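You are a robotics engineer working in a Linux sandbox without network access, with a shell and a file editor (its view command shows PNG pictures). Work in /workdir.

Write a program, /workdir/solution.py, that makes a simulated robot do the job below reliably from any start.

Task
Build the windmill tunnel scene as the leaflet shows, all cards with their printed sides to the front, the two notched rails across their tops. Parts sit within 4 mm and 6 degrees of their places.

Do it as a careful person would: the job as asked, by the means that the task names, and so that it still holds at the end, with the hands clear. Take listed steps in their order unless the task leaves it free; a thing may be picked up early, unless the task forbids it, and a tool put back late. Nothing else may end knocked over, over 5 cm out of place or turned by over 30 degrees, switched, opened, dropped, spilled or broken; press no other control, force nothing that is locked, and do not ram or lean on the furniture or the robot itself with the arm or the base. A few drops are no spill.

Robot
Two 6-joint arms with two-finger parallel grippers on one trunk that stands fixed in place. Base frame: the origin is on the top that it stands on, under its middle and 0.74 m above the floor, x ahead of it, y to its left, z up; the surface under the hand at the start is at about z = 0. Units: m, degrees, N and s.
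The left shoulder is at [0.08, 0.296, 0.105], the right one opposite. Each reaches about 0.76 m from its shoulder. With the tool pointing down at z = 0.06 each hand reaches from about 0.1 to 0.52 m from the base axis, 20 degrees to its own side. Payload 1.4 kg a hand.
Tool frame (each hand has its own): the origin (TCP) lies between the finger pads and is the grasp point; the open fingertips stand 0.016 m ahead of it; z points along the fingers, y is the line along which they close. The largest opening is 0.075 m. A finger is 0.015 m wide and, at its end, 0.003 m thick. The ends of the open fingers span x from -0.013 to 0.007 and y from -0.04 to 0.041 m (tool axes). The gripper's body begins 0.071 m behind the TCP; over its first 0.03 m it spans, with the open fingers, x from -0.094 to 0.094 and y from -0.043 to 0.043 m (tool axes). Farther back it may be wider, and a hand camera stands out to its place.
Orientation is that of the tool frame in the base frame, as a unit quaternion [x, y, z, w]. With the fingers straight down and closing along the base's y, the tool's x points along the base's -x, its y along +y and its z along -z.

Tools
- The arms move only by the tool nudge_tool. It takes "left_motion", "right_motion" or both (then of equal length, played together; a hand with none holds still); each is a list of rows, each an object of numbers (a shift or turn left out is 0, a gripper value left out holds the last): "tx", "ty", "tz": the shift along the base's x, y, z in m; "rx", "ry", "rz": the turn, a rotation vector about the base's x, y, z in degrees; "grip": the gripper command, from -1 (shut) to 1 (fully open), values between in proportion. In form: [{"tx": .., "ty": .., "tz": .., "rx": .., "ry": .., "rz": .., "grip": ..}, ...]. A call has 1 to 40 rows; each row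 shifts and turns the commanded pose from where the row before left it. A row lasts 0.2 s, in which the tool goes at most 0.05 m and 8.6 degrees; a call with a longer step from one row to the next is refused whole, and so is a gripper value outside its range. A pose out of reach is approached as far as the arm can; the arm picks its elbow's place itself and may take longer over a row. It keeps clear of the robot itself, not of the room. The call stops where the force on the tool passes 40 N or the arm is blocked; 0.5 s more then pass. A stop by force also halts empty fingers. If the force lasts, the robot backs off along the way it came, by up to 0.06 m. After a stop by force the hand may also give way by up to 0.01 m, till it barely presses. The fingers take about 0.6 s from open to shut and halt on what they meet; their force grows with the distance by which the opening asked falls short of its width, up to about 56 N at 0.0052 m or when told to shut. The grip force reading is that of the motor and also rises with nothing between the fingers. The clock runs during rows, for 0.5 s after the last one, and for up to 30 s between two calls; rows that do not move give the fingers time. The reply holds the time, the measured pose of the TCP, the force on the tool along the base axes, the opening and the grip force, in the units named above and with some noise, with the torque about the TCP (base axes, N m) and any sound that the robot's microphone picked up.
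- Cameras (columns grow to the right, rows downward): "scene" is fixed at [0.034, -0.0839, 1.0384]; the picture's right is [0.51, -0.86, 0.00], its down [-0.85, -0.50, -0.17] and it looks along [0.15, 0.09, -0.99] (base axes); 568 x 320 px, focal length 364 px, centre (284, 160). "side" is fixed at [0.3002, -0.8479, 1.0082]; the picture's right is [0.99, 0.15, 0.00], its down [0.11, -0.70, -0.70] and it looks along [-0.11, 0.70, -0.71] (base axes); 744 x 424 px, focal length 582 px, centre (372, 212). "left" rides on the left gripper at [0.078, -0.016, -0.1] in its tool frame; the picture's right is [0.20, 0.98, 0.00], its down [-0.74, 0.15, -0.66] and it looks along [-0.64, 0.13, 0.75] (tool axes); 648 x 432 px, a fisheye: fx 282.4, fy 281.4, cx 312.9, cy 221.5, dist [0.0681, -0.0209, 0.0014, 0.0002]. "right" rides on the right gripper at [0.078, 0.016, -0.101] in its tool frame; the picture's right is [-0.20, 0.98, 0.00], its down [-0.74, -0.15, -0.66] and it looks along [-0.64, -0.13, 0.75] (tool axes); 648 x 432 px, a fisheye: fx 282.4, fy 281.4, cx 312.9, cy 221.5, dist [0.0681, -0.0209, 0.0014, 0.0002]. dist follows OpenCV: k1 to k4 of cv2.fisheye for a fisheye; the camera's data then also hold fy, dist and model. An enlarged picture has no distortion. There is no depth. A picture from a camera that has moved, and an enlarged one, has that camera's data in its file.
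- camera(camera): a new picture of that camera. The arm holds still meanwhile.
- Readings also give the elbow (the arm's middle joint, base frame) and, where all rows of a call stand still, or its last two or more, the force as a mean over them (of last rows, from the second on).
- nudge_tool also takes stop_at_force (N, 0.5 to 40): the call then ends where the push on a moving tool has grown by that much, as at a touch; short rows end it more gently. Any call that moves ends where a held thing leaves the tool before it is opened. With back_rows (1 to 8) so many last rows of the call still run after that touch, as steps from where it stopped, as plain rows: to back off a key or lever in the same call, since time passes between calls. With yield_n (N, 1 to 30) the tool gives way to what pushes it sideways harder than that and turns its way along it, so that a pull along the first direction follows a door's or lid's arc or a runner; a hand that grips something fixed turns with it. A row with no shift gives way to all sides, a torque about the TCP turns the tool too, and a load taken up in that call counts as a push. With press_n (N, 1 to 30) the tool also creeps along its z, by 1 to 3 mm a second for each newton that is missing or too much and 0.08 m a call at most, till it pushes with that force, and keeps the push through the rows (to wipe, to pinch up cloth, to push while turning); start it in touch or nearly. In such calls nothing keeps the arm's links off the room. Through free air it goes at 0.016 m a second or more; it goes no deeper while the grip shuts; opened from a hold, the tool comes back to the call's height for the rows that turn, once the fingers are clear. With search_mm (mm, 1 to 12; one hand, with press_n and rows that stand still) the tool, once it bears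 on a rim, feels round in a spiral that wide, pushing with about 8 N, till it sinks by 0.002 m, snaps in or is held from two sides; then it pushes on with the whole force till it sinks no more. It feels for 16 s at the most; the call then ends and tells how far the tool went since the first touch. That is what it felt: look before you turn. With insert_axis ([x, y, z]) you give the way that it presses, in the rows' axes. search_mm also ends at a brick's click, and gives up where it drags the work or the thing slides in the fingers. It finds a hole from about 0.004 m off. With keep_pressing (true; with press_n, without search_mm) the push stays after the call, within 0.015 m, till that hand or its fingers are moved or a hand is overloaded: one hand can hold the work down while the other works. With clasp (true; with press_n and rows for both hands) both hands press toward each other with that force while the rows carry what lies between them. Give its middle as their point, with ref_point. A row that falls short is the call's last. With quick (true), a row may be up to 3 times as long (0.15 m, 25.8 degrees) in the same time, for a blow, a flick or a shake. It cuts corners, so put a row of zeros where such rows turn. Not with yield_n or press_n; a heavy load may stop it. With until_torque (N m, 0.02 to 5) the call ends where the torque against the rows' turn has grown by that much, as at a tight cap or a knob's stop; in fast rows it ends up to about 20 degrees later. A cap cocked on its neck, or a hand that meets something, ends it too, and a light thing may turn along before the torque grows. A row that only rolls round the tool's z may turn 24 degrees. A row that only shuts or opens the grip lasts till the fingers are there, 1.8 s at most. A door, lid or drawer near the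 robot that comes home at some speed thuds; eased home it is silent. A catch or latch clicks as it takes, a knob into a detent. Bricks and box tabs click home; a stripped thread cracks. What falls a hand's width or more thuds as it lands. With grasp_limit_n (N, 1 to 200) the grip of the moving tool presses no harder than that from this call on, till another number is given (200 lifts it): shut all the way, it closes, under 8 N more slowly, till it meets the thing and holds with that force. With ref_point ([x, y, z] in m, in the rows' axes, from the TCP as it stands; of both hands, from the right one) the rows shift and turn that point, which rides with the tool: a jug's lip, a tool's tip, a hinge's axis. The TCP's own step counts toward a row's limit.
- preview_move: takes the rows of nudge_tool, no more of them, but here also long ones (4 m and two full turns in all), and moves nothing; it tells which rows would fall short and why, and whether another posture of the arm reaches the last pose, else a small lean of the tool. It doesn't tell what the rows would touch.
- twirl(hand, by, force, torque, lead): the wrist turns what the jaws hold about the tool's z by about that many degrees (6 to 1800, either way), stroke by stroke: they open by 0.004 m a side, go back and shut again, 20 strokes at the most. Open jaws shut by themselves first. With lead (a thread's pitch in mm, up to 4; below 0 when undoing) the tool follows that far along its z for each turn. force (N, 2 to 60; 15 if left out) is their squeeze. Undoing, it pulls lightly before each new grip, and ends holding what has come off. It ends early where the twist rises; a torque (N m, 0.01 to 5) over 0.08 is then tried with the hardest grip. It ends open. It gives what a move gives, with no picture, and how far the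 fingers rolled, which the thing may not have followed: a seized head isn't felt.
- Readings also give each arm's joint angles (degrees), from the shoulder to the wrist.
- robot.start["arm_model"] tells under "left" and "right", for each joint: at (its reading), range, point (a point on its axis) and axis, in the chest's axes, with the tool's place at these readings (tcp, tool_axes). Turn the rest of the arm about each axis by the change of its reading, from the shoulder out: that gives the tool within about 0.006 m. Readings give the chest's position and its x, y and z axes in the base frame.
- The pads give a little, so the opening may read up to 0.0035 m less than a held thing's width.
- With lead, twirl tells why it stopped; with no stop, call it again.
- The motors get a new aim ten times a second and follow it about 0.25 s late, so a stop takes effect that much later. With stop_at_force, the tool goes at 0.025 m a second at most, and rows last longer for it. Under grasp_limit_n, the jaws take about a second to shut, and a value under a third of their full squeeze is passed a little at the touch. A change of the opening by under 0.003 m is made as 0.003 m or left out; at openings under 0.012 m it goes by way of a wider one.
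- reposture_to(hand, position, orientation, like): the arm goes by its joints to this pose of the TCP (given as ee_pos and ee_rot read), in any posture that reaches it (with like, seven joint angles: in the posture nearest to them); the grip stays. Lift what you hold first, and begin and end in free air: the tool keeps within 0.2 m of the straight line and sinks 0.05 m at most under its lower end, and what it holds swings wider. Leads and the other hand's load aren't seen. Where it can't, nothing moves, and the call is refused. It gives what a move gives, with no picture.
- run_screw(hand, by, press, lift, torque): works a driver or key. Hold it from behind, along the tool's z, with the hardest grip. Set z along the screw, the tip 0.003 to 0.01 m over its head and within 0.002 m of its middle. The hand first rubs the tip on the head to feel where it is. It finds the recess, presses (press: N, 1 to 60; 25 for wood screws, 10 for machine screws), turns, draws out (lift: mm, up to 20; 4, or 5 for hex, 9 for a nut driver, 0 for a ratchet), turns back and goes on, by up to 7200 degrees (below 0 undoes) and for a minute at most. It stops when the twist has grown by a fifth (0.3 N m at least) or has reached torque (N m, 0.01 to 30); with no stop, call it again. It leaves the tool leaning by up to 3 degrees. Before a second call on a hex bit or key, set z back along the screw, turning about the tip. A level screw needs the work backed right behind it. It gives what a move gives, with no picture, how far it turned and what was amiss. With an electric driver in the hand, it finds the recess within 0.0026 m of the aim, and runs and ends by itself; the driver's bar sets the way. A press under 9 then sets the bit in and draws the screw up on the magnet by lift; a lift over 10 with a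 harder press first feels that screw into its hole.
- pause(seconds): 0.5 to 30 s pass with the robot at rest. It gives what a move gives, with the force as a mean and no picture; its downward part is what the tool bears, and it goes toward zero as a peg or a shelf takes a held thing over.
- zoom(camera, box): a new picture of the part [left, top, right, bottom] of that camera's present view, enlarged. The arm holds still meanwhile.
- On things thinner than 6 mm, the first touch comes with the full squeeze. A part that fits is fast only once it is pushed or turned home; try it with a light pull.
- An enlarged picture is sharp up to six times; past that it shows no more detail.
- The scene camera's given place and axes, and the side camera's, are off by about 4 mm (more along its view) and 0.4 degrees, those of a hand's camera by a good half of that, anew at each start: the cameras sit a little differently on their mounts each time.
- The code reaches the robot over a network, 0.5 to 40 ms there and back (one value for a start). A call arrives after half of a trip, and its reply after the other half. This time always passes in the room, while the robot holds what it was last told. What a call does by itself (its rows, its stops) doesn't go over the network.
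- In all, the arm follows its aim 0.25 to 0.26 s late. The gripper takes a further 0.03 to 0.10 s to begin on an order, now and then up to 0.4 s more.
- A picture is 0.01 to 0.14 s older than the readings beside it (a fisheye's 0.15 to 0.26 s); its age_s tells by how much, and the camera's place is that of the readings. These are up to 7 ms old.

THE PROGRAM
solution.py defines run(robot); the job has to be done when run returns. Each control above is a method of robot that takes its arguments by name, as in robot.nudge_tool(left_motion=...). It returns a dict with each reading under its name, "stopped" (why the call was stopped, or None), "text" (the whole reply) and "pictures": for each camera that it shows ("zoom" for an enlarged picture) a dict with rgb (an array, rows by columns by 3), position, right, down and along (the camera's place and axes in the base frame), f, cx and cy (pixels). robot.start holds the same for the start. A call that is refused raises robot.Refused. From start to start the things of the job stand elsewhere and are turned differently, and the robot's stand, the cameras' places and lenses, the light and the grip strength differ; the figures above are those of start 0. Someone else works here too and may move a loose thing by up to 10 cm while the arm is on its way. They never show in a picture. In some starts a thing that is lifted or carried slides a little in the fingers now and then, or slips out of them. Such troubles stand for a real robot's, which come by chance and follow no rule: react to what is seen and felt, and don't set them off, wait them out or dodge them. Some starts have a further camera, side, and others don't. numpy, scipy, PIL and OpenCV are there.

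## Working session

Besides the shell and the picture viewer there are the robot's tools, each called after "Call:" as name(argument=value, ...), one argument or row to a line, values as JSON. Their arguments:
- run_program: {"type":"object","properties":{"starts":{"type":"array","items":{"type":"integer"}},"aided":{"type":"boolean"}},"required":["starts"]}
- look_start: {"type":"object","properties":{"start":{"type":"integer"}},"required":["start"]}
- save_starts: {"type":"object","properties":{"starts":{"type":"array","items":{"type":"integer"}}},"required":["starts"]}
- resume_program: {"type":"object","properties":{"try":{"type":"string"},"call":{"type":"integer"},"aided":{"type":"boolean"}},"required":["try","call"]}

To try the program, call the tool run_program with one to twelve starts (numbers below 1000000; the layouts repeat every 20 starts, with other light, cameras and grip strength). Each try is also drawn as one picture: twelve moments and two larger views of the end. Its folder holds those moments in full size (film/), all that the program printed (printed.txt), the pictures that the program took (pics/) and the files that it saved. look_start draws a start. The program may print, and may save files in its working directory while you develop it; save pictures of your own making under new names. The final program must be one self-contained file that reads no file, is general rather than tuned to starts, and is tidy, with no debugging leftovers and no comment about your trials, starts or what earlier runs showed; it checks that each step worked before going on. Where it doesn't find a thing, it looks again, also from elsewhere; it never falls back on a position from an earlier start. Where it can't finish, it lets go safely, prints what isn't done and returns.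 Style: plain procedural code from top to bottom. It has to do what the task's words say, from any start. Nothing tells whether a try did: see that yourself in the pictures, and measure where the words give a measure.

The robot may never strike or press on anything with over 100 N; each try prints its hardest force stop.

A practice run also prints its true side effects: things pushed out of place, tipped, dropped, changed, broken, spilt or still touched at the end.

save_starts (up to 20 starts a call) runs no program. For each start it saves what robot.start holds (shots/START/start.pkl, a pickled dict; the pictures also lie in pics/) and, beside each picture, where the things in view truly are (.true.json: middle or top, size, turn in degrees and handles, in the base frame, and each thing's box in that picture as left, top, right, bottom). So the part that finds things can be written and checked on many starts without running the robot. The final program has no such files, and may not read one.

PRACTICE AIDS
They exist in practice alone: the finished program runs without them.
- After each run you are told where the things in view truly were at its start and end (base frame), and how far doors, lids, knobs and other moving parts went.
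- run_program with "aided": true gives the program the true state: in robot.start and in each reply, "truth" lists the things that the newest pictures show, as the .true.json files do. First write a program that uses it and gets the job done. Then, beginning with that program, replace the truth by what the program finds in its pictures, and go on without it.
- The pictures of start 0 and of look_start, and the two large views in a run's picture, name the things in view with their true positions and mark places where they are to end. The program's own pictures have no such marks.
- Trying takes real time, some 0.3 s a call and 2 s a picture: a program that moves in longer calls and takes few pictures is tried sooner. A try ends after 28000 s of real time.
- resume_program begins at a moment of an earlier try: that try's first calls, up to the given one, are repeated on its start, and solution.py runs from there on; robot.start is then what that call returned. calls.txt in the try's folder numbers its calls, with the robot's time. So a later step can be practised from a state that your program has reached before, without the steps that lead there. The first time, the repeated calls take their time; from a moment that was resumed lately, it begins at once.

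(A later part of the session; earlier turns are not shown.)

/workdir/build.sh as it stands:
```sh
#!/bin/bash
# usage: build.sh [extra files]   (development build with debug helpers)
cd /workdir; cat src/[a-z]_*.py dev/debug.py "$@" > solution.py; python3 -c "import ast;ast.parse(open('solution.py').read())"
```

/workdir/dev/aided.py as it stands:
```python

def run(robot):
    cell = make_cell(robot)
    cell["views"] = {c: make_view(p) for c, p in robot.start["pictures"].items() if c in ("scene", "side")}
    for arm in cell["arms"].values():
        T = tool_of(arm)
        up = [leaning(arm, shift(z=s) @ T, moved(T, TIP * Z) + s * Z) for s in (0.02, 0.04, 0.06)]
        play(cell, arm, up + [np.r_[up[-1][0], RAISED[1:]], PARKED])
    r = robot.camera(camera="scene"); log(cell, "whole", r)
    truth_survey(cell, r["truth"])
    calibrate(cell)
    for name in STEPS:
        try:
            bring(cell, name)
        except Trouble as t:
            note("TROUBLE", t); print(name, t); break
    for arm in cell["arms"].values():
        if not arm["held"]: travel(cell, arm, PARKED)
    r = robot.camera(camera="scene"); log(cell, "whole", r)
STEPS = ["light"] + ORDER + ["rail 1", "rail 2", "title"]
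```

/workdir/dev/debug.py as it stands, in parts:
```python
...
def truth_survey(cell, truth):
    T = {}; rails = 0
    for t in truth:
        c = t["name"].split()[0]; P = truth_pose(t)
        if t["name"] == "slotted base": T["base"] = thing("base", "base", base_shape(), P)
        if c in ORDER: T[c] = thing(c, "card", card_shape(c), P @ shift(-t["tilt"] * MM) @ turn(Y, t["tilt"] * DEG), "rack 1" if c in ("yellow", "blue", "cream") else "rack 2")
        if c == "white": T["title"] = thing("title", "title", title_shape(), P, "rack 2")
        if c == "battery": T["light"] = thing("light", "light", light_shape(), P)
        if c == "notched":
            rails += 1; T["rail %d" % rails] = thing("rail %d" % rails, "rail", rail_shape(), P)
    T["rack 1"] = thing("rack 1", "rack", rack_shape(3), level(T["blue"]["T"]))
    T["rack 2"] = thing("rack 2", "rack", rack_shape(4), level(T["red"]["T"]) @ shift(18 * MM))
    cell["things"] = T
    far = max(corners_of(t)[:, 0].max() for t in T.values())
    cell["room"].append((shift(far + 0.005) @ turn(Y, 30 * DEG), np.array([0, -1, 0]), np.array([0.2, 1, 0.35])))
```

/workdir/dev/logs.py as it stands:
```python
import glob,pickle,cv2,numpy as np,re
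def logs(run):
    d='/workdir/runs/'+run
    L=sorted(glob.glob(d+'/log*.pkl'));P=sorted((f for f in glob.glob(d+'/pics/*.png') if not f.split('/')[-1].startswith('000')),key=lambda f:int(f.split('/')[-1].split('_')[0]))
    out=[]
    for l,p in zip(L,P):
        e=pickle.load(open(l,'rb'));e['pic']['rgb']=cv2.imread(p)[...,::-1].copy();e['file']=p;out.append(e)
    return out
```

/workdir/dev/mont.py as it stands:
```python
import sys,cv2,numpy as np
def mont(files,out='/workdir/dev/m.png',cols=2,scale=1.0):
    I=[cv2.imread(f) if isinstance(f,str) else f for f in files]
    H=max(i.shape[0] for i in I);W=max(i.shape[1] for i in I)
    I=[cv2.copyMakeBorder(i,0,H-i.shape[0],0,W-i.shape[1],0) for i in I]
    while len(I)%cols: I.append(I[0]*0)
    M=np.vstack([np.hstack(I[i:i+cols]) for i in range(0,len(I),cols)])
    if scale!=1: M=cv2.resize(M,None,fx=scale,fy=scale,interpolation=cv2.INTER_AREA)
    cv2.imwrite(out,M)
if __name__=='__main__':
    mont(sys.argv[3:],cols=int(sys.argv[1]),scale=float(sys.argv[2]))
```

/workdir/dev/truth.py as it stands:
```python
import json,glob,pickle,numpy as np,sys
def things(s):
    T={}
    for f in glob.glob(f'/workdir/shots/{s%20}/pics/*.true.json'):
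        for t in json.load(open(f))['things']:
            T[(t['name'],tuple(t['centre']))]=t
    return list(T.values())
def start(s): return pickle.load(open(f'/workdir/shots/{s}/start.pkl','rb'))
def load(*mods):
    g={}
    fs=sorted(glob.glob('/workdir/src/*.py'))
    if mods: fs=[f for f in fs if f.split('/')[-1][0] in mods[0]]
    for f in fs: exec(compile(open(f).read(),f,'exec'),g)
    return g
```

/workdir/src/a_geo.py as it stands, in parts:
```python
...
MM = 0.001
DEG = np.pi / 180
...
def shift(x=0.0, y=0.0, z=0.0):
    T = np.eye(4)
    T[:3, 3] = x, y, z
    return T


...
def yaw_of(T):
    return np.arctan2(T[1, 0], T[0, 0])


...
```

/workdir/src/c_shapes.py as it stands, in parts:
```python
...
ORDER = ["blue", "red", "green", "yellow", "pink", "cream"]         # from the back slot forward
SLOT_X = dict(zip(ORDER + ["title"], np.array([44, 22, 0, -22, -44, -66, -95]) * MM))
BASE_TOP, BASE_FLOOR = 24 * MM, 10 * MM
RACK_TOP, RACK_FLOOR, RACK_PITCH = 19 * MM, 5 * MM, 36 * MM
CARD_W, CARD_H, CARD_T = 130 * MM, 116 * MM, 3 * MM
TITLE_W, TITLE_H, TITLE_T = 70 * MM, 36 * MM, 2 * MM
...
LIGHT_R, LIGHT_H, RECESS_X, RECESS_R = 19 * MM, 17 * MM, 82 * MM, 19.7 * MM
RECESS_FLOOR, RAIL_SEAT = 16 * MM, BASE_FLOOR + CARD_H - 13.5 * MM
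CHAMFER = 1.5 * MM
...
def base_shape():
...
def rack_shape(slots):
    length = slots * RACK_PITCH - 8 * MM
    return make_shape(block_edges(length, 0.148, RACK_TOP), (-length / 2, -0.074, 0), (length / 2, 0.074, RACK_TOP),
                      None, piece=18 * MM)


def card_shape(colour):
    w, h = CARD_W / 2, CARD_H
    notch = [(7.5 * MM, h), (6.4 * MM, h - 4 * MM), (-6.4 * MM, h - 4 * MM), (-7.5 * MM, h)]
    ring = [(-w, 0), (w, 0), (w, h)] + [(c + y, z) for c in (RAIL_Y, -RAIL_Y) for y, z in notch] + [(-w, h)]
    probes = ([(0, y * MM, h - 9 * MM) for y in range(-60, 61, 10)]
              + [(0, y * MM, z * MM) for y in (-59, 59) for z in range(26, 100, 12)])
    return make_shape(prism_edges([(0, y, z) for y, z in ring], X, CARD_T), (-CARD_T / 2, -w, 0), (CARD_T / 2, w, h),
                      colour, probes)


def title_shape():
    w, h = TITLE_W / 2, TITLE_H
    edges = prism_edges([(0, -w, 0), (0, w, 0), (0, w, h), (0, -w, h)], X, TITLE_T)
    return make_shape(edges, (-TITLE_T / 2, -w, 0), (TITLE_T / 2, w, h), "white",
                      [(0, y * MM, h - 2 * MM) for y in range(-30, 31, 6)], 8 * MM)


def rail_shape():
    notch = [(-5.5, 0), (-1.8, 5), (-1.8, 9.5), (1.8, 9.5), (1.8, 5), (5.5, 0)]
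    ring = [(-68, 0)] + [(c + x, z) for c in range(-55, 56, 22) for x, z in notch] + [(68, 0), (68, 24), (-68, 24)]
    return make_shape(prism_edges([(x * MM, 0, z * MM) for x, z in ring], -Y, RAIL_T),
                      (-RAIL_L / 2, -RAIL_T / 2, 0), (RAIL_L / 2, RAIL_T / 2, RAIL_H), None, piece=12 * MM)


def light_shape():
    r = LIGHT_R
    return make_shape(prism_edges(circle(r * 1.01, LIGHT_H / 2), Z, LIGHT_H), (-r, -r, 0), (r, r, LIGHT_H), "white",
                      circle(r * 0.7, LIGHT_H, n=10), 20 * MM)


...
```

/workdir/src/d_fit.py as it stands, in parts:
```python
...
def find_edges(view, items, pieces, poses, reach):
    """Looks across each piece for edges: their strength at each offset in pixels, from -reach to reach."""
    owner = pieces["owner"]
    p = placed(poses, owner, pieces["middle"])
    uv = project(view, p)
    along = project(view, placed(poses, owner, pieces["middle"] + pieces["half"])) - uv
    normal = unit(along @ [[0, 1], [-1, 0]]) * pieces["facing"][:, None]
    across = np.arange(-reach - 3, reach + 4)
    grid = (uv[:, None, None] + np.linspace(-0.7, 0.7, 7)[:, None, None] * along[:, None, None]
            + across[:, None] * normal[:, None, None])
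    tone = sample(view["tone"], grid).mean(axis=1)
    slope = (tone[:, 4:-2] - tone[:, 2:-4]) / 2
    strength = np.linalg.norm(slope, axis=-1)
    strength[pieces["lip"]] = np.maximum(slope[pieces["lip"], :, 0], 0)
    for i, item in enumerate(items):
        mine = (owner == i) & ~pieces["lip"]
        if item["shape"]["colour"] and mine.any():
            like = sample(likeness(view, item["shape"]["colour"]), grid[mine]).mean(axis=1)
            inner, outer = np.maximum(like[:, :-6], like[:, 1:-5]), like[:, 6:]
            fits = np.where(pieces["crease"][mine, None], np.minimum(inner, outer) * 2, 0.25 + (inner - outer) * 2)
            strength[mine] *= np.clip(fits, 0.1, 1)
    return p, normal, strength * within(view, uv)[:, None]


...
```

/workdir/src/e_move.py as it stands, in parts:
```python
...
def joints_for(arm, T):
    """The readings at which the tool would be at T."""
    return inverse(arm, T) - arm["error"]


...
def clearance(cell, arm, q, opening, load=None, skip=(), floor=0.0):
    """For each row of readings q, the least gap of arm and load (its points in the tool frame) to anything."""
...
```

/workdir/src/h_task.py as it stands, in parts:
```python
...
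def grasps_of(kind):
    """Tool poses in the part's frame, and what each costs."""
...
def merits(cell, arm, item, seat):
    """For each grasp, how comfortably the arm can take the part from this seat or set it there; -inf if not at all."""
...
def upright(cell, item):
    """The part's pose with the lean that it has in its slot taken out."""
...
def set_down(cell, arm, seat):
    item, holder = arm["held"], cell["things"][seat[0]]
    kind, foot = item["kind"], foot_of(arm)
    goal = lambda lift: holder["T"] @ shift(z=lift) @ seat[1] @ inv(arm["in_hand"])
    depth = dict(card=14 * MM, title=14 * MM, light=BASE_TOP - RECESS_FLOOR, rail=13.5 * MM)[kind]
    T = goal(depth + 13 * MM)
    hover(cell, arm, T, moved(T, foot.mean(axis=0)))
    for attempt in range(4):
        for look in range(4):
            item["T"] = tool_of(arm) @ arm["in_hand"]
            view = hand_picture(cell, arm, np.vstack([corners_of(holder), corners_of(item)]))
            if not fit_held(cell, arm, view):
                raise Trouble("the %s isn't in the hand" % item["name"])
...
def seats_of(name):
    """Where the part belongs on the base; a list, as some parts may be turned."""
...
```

View /workdir/dev/m.png

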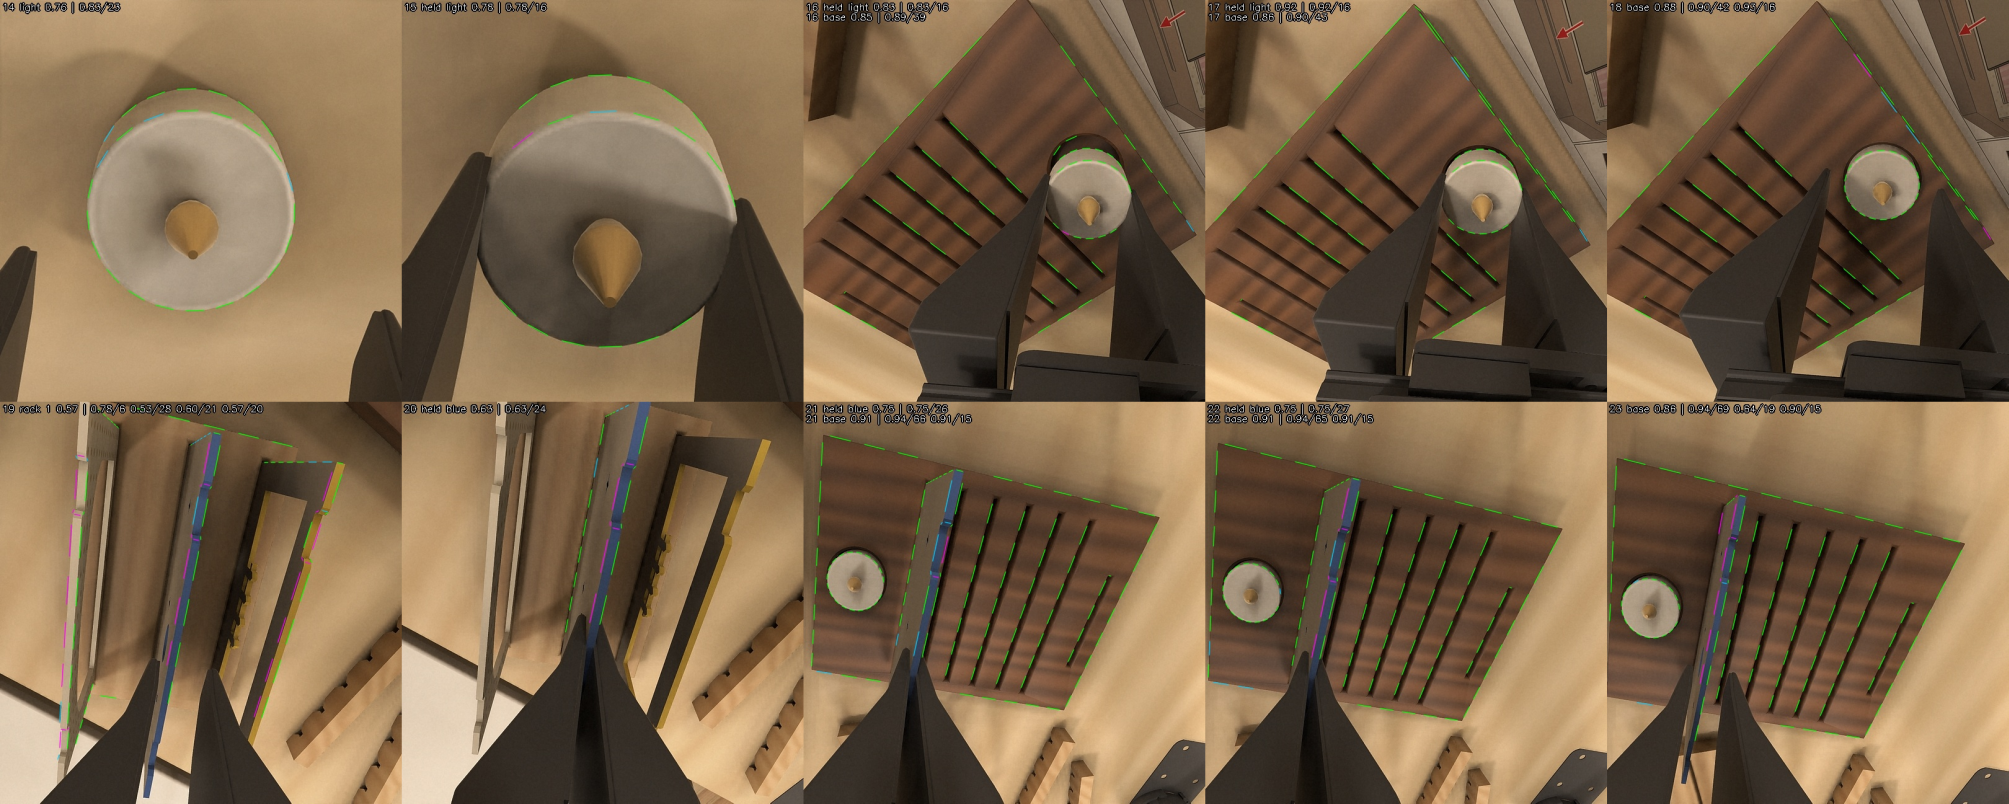

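```bash
cd /workdir; d=$(ls -d runs/* | tail -1); python3 dev/mont.py 2 1.5 $d/fit019.jpg $d/fit020.jpg
cd dev; cat > state.py <<'E'
from truth import *
from logs import logs
g=load();exec(open('/workdir/dev/debug.py').read(),g);globals().update(g)
g['note']=lambda *w:print(*w)
from mont import mont
def shape_of(t):
    k=t['kind']
    return base_shape() if k=='base' else card_shape(t['name']) if k=='card' else title_shape() if k=='title' else rail_shape() if k=='rail' else light_shape() if k=='light' else rack_shape(3 if t['name']=='rack 1' else 4)
def cell_of(e):
    cell=dict(things={n:dict(t,shape=shape_of(t)) for n,t in e['things'].items()},arms={s:dict(a) for s,a in e['arms'].items()},room=e['room'])
    for a in cell['arms'].values(): a['held']=cell['things'][a['held']] if a['held'] else None
    return cell
def last(): return sorted(glob.glob('/workdir/runs/*'))[-1].split('/')[-1]
E
cat > t8.py <<'E'
from state import *
L=logs(last());cell=cell_of(L[-1]);it=cell['things']['red']
G,c=grasps_of('card')
for side,arm in cell['arms'].items():
    for seat in (upright(cell,it),cell['things']['base']['T']@seats_of('red')[0][1]):
        m=merits(cell,arm,it,seat).reshape(5,19,2)
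        print(side)
        for k in (0,1): print('\n'.join(' '.join('%4.1f'%max(x,-9.9) if np.isfinite(x) else '   .' for x in r) for r in m[:,:,k]),'\n')
E
python3 t8.py
```

```text
left
   .    .    .    .    .    .    .    .    .    .    .    .    .    .    .    .    .    .    .
   .    .    .    .    .    .    .    .    .    .    .    .    .    .    .    .    .    .    .
   .    .    .    .    .    .    .    .    .    .    .    .    .    .    .    .    .    .    .
   .    .    .    .    .    .    .    .    .    .    .    .    .    .    .    .    .    .    .
   .    .    .    .    .    .    .    .    .    .    .    .    .    .    .    .    .    .    . 

   .    .    .    .    .    .    .    .    .    .    .    .    .    .    .    .    .    .    .
   .    .    .    .    .    .    .    .    .    .    .    .    .    .    .    .    .    .    .
   .    .    .    .    .    .    .    .    .    .    .    .    .    .    .    .    .    .    .
   .    .    .    .    .    .    .    .    .    .    .    .    .    .    .    .    .    .    .
   .    .    .    .    .    .    .    .    .    .    .    .    .    .    .    .    .    .    . 

left
   . -1.0 -0.9 -0.9 -0.9 -1.0 -1.0 -1.2 -1.8    .    .    .    .    .    .    .    .    .    .
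   . -1.0 -0.9 -0.9 -0.9 -1.0 -1.0 -1.1 -1.5    .    .    .    .    .    .    .    .    .    .
-2.9 -1.1 -0.9 -0.9 -0.9 -1.0 -1.0 -1.1 -1.4    .    .    .    .    .    .    .    .    .    .
-1.3 -1.1 -0.9 -0.9 -1.0 -1.0 -1.0 -1.1 -1.3 -2.0    .    .    .    .    .    .    .    .    .
-1.3 -1.1 -0.9 -0.9 -1.0 -1.0 -1.0 -1.1 -1.2 -1.6    .    .    .    .    .    .    .    .    . 

   .    .    .    . -2.7 -2.1 -2.2    .    .    .    .    .    .    .    .    .    .    .    .
   .    .    .    . -2.5 -1.8 -1.6 -1.9    .    .    .    .    .    .    .    .    .    .    .
   .    .    .    . -2.4 -1.6 -1.3 -1.5 -1.8    .    .    .    .    .    .    .    .    .    .
   .    . -1.5 -1.5 -1.5 -1.5 -1.2 -1.3 -1.4 -1.7    .    .    .    .    .    .    .    .    .
   .    .    . -2.2 -1.2 -1.0 -1.1 -1.1 -1.2 -1.3 -1.8    .    .    .    .    .    .    .    . 

right
-0.2 -0.2 -0.2 -0.2 -0.2 -0.3 -0.3 -0.4 -0.8    .    .    .    .    .    .    .    .    .    .
-0.2 -0.2 -0.2 -0.2 -0.2 -0.3 -0.3 -0.4 -0.7    .    .    .    .    .    .    .    .    .    .
-0.2 -0.2 -0.2 -0.2 -0.2 -0.3 -0.3 -0.4 -0.6 -1.4    .    .    .    .    .    .    .    .    .
-0.2 -0.2 -0.2 -0.2 -0.2 -0.3 -0.3 -0.4 -0.5 -1.0    .    .    .    .    .    .    .    .    .
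-0.2 -0.2 -0.2 -0.2 -0.2 -0.3 -0.3 -0.4 -0.5 -0.8    .    .    .    .    .    .    .    .    . 

   .    .    .    .    .    .    .    .    .    .    .    .    .    .    .    .    .    .    .
   .    .    .    .    .    .    .    .    .    .    .    .    .    .    .    .    .    .    .
   .    .    .    .    .    .    .    .    .    .    .    .    .    .    .    .    .    .    .
   .    .    .    .    .    .    .    .    .    .    .    .    .    .    .    .    .    .    .
   .    .    .    .    .    .    .    .    .    .    .    .    .    .    .    .    .    .    . 

right
   .    .    .    .    .    .    .    .    .    .    .    .    .    .    .    .    .    .    .
   .    .    .    .    .    .    .    .    .    .    .    .    .    .    .    .    .    .    .
   .    .    .    .    .    .    .    .    .    .    .    .    .    .    .    .    .    .    .
   .    .    .    .    .    .    .    .    .    .    .    .    .    .    .    .    .    .    .
   .    .    .    .    .    .    .    .    .    .    .    .    .    .    .    .    .    .    . 

   .    .    .    .    .    .    .    .    .    .    .    .    .    . -1.1 -1.0 -0.9 -1.0 -1.3
   .    .    .    .    .    .    .    .    .    .    .    .    .    . -1.3 -1.0 -0.9 -1.0 -1.3
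   .    .    .    .    .    .    .    .    .    .    .    .    .    .    . -1.0 -0.9 -1.0 -1.3
   .    .    .    .    .    .    .    .    .    .    .    .    .    .    . -1.3 -0.9 -1.0 -1.3
   .    .    .    .    .    .    .    .    .    .    .    .    .    .    .    . -1.0 -1.0 -1.3 
```

View /workdir/dev/m.png

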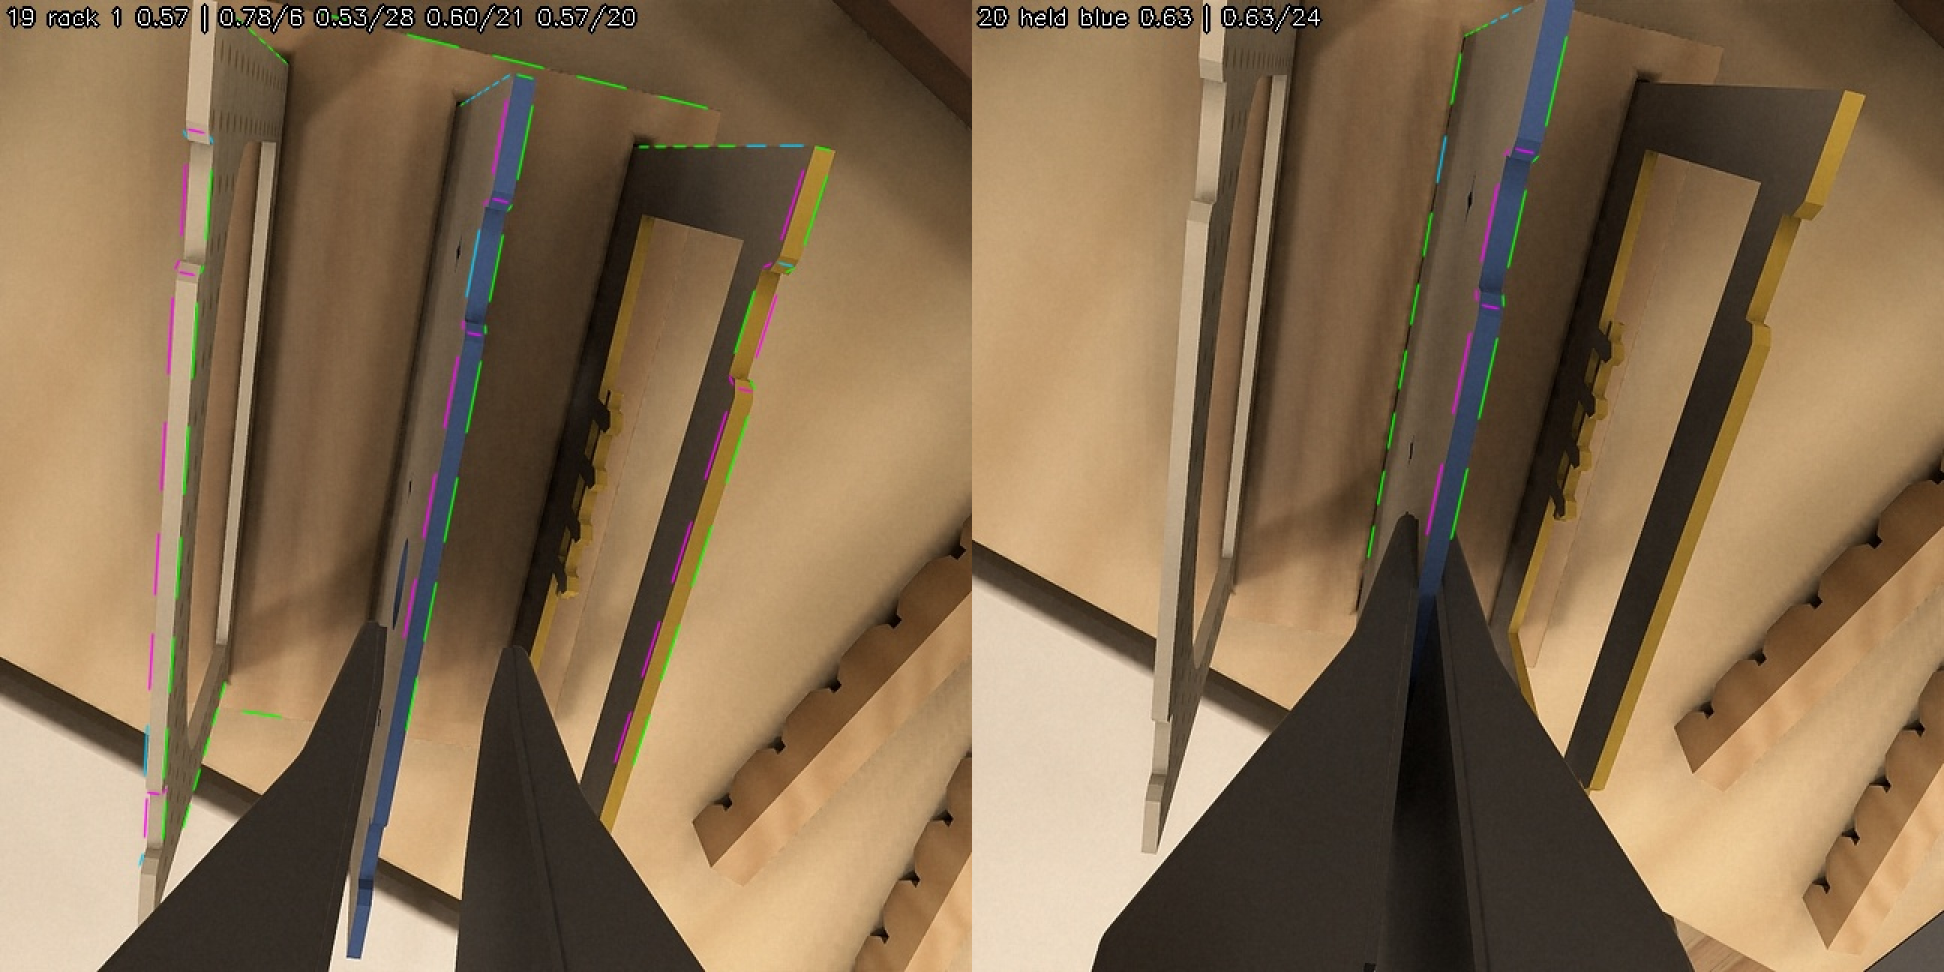

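```bash
cd /workdir/dev; cat > t8.py <<'E'
from state import *
L=logs(last());cell=cell_of(L[-1]);it=cell['things']['red']
G,c=grasps_of('card');G=G.reshape(5,19,2,4,4)
arm=cell['arms']['right'];print(arm['limits']/DEG)
for seat in (upright(cell,it),cell['things']['base']['T']@seats_of('red')[0][1]):
    print(seat[:3,3],yaw_of(seat)/DEG)
    for k in(0,1):
        for t in range(3,19,3):
            q=joints_for(arm,shift(z=.02)@seat@G[2,t,k]);print(k,t*5-45,q/DEG,clearance(cell,arm,joints_for(arm,seat@G[2,t,k]),.015,skip=['red'])*1000)
E
python3 t8.py
```

```text
[[-148.  173.]
 [ -88.  118.]
 [   2.  175.]
 [ -88.   88.]
 [   2.  178.]
 [-118.  118.]]
[ 0.2 -0.6  0. ] 0.0
0 -30 [-65.6  -0.7 105.5  47.6 100.   24.5] [60.]
0 -15 [-68.9  12.7  87.4  66.   93.4  23.5] [60.]
0 0 [-71.5  28.1  67.   85.   87.9  21.6] [60.]
0 15 [-73.4  47.3  39.7 107.4  83.6  19.1] [60.]
0 30 [-74.8  29.1   nan   nan  80.2  16.3] [60.]
0 45 [-75.8  35.6   nan   nan  77.6  13.2] [60.]
1 -30 [ -57.9  -14.2  127.1   41.3  103.5 -148.4] [60.]
1 -15 [ -62.3   -4.   110.7   60.1   94.9 -150.1] [60.]
1 0 [ -66.3    8.6   93.    78.5   87.9 -153.2] [60.]
1 15 [ -69.5   23.3   73.4   97.5   82.6 -157. ] [60.]
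1 30 [ -71.9   40.9   49.   118.9   78.8 -161.2] [60.]
1 45 [ -73.7   27.2    nan    nan   76.2 -165.3] [60.]
[0.4 0.1 0. ] 0.6294702599858424
0 -30 [ 55.1  27.    nan   nan 105.  151.6] [60.]
0 -15 [ 52.1  23.5   nan   nan  97.6 145.6] [60.]
0 0 [ 48.4  21.1   nan   nan  88.4 140.9] [60.]
0 15 [ 44.5  38.2  52.9  78.2  77.7 137.9] [6.8]
0 30 [ 40.6  26.7  78.4  54.4  65.9 137. ] [-0.3]
0 45 [ 37.2  21.   96.6  31.4  53.8 139.2] [-0.5]
1 -30 [ 59.2  32.9   nan   nan 103.3 -24.6] [60.]
1 -15 [ 57.2  28.4   nan   nan  96.5 -29.3] [60.]
1 0 [ 54.6  24.6   nan   nan  88.4 -32.9] [60.]
1 15 [ 51.4  21.6   nan   nan  79.  -35.2] [60.]
1 30 [ 47.7  43.5  41.3  72.1  68.6 -35.9] [7.3]
1 45 [ 43.7  28.   72.9  44.6  57.4 -34.3] [4.2]
```

```bash
cd /workdir; python3 - <<'E'
def sub(f,*pairs):
    s=open(f).read()
    for a,b in pairs:
        assert a in s,(f,a);s=s.replace(a,b)
    open(f,'w').write(s)
sub('dev/debug.py',('if c in ORDER: T','if c in ORDER and "card" in t["name"]: T'),('if c == "white":','if "title card" in t["name"]:'))
sub('src/c_shapes.py',('BASE_TOP, BASE_FLOOR = 24 * MM, 10 * MM','BASE_TOP, BASE_FLOOR = 24 * MM, 8 * MM'),('116 * MM, 3 * MM','116 * MM, 2.5 * MM'),('RAIL_SEAT = 16 * MM','RAIL_SEAT = 15 * MM'),
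 ('''    probes = ([(0, y * MM, h - 9 * MM) for y in range(-60, 61, 10)]
              + [(0, y * MM, z * MM) for y in (-59, 59) for z in range(26, 100, 12)])''',
  '''    probes = [(0, y * MM, h) for y in (-62, -56, *range(-34, 35, 5), 56, 62)]'''))
sub('src/d_fit.py',('''            fits = np.where(pieces["crease"][mine, None], np.minimum(inner, outer) * 2, 0.25 + (inner - outer) * 2)
            strength[mine] *= np.clip(fits, 0.1, 1)''','''            strength[mine] *= np.clip(0.6 + inner - outer, 0.2, 1)'''),
 ('mine = (owner == i) & ~pieces["lip"]','mine = (owner == i) & ~pieces["lip"] & ~pieces["crease"]'))
sub('src/h_task.py',('dict(card=14 * MM, title=14 * MM,','dict(card=16 * MM, title=16 * MM,'))
E
cat > dev/sub.py <<'E'
def sub(f,*pairs):
    f='/workdir/'+f;s=open(f).read()
    for a,b in pairs:
        assert a in s,(f,a);s=s.replace(a,b)
    open(f,'w').write(s)
E
./build.sh dev/aided.py
```

```text
(no output)
```

Call:
run_program(
  starts=[0],
  aided=true,
)

```text
start 0: the program ran to its end; ended at 450 s after 430 calls; force stops 0; side effects: none; picture: runs/011_start0/film.png
truly, at the start (base frame, m): slotted base middle [0.353, 0.106, 0.012], turned -89.0 degrees; cream arch card middle [0.392, 0.311, 0.063], turned -67.0 degrees; pink tulip card middle [0.32, -0.136, 0.063], turned -56.0 degrees; yellow fence card middle [0.325, 0.284, 0.063], turned -67.0 degrees; green tree card middle [0.35, -0.116, 0.063], turned -56.0 degrees; red windmill card middle [0.291, -0.157, 0.063], turned -56.0 degrees; blue sky card middle [0.358, 0.298, 0.063], turned -67.0 degrees; white title card middle [0.26, -0.178, 0.023], turned -56.0 degrees; battery tea light middle [0.077, 0.074, 0.018], turned -74.0 degrees; notched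 top rail middle [0.161, 0.311, 0.012], turned 22.0 degrees; notched top rail middle [0.222, 0.279, 0.012], turned 1.0 degrees; card rack middle [0.36, 0.298, 0.01], turned -67.0 degrees; spacing stick middle [0.31, -0.29, 0.007], turned 0.0 degrees; spacing stick middle [0.31, -0.345, 0.007], turned 0.0 degrees; letter t block middle [0.39, -0.417, 0.012], turned -90.0 degrees; letter d block middle [0.315, -0.417, 0.012], turned -90.0 degrees
truly, at the end (base frame, m): slotted base middle [0.353, 0.106, 0.012], turned -89.0 degrees; cream arch card middle [0.287, 0.105, 0.066], turned -89.0 degrees; pink tulip card middle [0.309, 0.105, 0.066], turned -89.0 degrees; yellow fence card middle [0.331, 0.105, 0.066], turned -89.0 degrees; green tree card middle [0.353, 0.106, 0.066], turned -89.0 degrees; red windmill card middle [0.373, 0.107, 0.073], turned -89.0 degrees; blue sky card middle [0.397, 0.106, 0.066], turned -89.0 degrees; white title card middle [0.26, -0.178, 0.023], turned -55.0 degrees; battery tea light middle [0.434, 0.107, 0.033], turned 172.0 degrees; notched top rail middle [0.161, 0.311, 0.012], turned 22.0 degrees; notched top rail middle [0.222, 0.279, 0.012], turned 1.0 degrees; thumb nut middle [0.177, -0.48, 0.006], turned 90.0 degrees; red clamp bar middle [0.188, -0.63, 0.005], turned -90.0 degrees; letter e block middle [0.24, -0.485, 0.012], turned -90.0 degrees; brad tin middle [0.255, 0.655, 0.008], turned -80.0 degrees; letter n block middle [0.24, -0.417, 0.012], turned -90.0 degrees
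rail 1 no grasp for the rail 1
```

```bash
cd /workdir; d=$(ls -d runs/* | tail -1); cat $d/notes.txt
```

```text
[7] left 6 misfit 2.6 [-0.2 -0.2  0.3 -0.2 -0.6 -0.9] [0.9 0.8 1.2] [353.4 105.7]
[13] right 6 misfit 2.4 [ 0.5  0.4 -0.3 -0.3  2.2 -2.6] [ 0.7 -0.9 -4. ] [355.4 105. ]
[13] == light left merit -1.6 [-0.1  0.1 -1. ] [ 0.   0.  11.7]
[14] took light opening 35.7 force 55.9
[16]   look [[-15.9, -1.9, 28.5], [22.1, -1.8, 28.5]]
[17]   look [[-19.4, -0.0, 11.7], [18.6, 0.1, 11.6]]
[17]   left 0.5
[18]   set light match 0.86 [-0.1 -0.6  1.5] [-0.   0.1 -0. ]
[18] == blue left merit -1.5 [ 0.  -0.2 -1. ] [ 0.  0. 98.]
[19] took blue opening 1.5 force 55.7
[21]   look [[2.6, -61.5, 39.1], [2.0, 68.5, 37.2]]
[22]   look [[-0.4, -64.0, 19.4], [-0.3, 66.0, 20.1]]
[22]   left 0.3
[23]   set blue match 0.88 [ 0.  -0.2  0. ] [ 0.   0.3 -0.1]
[23] == red left merit -2.7 [ 0.  -0.4 -0.9] [ 0.  0. 98.]
[24] took red opening 1.8 force 56.0
[26]   look [[-2.6, -63.4, 34.0], [-2.3, 66.6, 35.6]]
[27]   look [[-0.1, -68.1, 23.2], [0.3, 61.9, 20.6]]
[28]   look [[1.0, -62.4, 20.4], [1.0, 67.6, 20.6]]
[29]   look [[1.0, -62.4, 20.5], [-0.1, 67.6, 21.0]]
[29]   left 18.0
[30]   look [[-0.3, -66.2, 20.1], [0.0, 63.8, 19.4]]
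[31]   look [[-0.4, -64.4, 19.4], [-0.3, 65.6, 20.1]]
[31]   left 18.1
[32]   look [[-0.1, -65.2, 20.0], [-0.5, 64.8, 19.5]]
[33]   look [[-0.1, -67.2, 20.8], [-0.1, 62.7, 18.8]]
[34]   look [[0.1, -67.2, 20.5], [1.0, 62.8, 20.2]]
[35]   look [[0.3, -68.0, 20.8], [0.9, 62.0, 19.6]]
[35]   left 19.3
[36]   look [[0.5, -66.0, 20.1], [0.7, 64.0, 19.7]]
[37]   look [[0.6, -66.0, 20.0], [0.7, 64.0, 19.8]]
[37]   left 18.5
[38]   set red match 0.56 [-0.1  0.8 -0. ] [-0.  -1.2  0.1]
[38] == green left merit -3.0 [ 0.  -0.3 -0.9] [ 0. 15. 98.]
[39] took green opening 1.8 force 55.8
[41]   look [[-1.8, -65.2, 29.3], [-1.6, 64.8, 29.8]]
[42]   look [[1.0, -64.9, 20.4], [1.0, 65.1, 20.7]]
[42]   left -0.5
[43]   set green match 0.83 [ 0.3  0.7 -0. ] [ 0.   0.5 -0. ]
[43] == yellow left merit -1.6 [ 0.  -0.1 -1. ] [ 0.  0. 98.]
[44] took yellow opening 1.8 force 56.4
[46]   look [[-3.7, -63.7, 31.4], [-3.5, 66.3, 30.2]]
[47]   look [[0.4, -64.9, 19.8], [-0.2, 65.1, 19.6]]
[47]   left 3.7
[48]   look [[-0.4, -65.5, 19.0], [0.2, 64.5, 18.8]]
[49]   look [[-0.4, -65.5, 19.3], [0.2, 64.5, 19.1]]
[49]   left 2.6
[50]   set yellow match 0.85 [ 0.   0.4 -0. ] [ 0.   0.5 -0.1]
[50] == pink left merit -2.4 [ 0.  -0.3 -0.9] [ 0. 15. 98.]
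[51] took pink opening 1.8 force 55.8
[53]   look [[-3.1, -64.1, 27.6], [-2.6, 65.9, 28.6]]
[54]   look [[0.7, -65.5, 20.5], [0.7, 64.5, 20.2]]
[54]   left 0.2
[55]   set pink match 0.83 [ 0.2  0.7 -0. ] [-0.  -0.8 -0. ]
[55] == cream left merit -1.7 [ 0.  -0.1 -1. ] [ 0.  0. 98.]
[56] took cream opening 1.8 force 56.0
[58]   look [[-3.0, -62.3, 28.4], [-2.9, 67.7, 28.0]]
[59]   look [[0.4, -65.4, 20.5], [0.2, 64.6, 20.4]]
[59]   left 2.0
[60]   set cream match 0.85 [-0.1  0.8 -0. ] [-0.   0.1  0. ]
[60] TROUBLE no grasp for the rail 1
```

```bash
cd /workdir; d=$(ls -d runs/* | tail -1); python3 dev/mont.py 3 1 $d/fit024.jpg $d/fit025.jpg $d/fit029.jpg $d/fit031.jpg $d/fit038.jpg $d/fit042.jpg; grep press $d/trace.txt | cut -c1-400
```

```text
[17] press 0.010337880735036404 | 2.7,-0.1,-13.4 2.4,1.2,-13.0 1.1,-0.4,-9.1 1.0,0.2,-8.2 0.0,-0.7,-4.1 0.1,-0.6,-2.9 0.1,-0.4,-2.8 -0.0,-0.5,-2.6 0.2,-0.4,-2.6 0.1,-0.3,-2.5
[22] press 0.011241330003724096 | 2.9,0.4,-21.6 3.6,-0.4,-19.2 3.0,-0.3,-17.1 3.2,-0.7,-16.0 3.8,-0.2,-15.2 3.8,-0.5,-15.2 3.7,-0.4,-15.1 1.0,0.5,-7.5 0.2,0.0,-3.2 -0.0,-0.2,-2.9 0.7,-0.1,-3.0 -0.0,-0.3,-2.8 0.6,-0.3,-2.4 0.3,-0.3,-2.3
[29] press 0.009199278016302737 | -10.3,0.5,-19.9 -9.4,0.2,-18.6 -8.8,0.2,-18.3 -8.8,0.3,-18.3 -9.0,0.4,-18.0 -9.2,0.5,-17.8
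[31] press 0.010250183378773762 | -8.8,-0.2,-19.9 -9.3,-0.5,-19.6 -8.9,-0.6,-18.9 -7.6,0.3,-18.9 -9.1,-0.5,-18.3 -8.8,-0.2,-18.1
[35] press 0.01105733689291517 | -9.5,0.2,-20.2 -9.8,0.2,-19.8 -9.5,0.4,-19.7 -10.1,-0.1,-19.1 -9.2,0.6,-19.3 -9.0,0.7,-19.3
[37] press 0.010548657797303162 | -9.9,0.7,-19.5 -10.0,1.0,-19.6 -9.9,1.5,-19.4 -9.9,1.3,-19.0 -8.9,1.0,-18.6 -9.3,0.6,-18.3
[42] press 0.010037464450133834 | -7.6,1.1,-21.2 -7.2,0.8,-19.5 -5.9,-0.4,-16.7 -6.6,0.1,-14.7 -5.3,-0.1,-12.4 -3.8,0.2,-9.9 -3.5,-0.2,-7.5 -1.8,0.8,-5.8 -1.7,-0.4,-2.5 -0.4,0.7,-2.0 -0.9,0.1,-1.9 -0.1,0.7,-1.9 -1.2,0.0,-1.4 -0.7,0.6,-1.4
[47] press 0.01008568998765546 | -1.7,0.1,-21.6 -1.9,-0.2,-19.6 -1.4,-0.2,-18.5 -1.0,-0.0,-17.1 -0.8,-0.2,-11.0 -0.4,-0.0,-7.4 -0.0,0.2,-6.6 -0.8,-0.2,-6.3 -0.7,-0.1,-6.0 0.0,0.3,-5.8 -0.5,0.1,-5.7
[49] press 0.009897084719458176 | -2.2,-0.1,-21.1 -2.6,0.1,-21.0 -2.0,0.6,-19.2 -1.7,0.1,-18.8 -1.4,0.3,-18.5 -1.0,-0.3,-17.9 -0.8,-0.1,-12.4 0.0,-0.2,-6.4 -0.3,-0.5,-5.9 -0.1,-0.3,-5.2 0.2,0.2,-4.8 -0.5,-0.4,-4.7 0.1,-0.0,-4.6
[54] press 0.009608575206267001 | -8.0,0.9,-20.9 -6.6,0.6,-19.2 -5.9,-0.0,-16.6 -4.9,-0.4,-14.0 -3.5,-0.1,-10.4 -3.1,-0.6,-8.4 -1.7,0.3,-7.1 -1.5,-0.0,-4.0 -1.1,0.2,-2.7 -1.5,-0.4,-2.4 -1.1,0.1,-2.4 -1.4,0.2,-2.1 -0.9,0.4,-2.0
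[59] press 0.011288639867027996 | -2.3,0.3,-22.3 -1.6,0.6,-21.7 -1.4,-0.5,-19.0 -2.1,-0.4,-18.4 -0.5,0.2,-17.4 -1.0,-0.7,-12.8 0.1,0.0,-9.4 -1.0,-0.9,-9.0 -0.2,-0.5,-4.8 0.4,-0.0,-4.4 -0.3,-0.6,-4.1 -0.3,-0.3,-4.0 0.1,0.1,-4.1 -0.3,-0.4,-4.0
```

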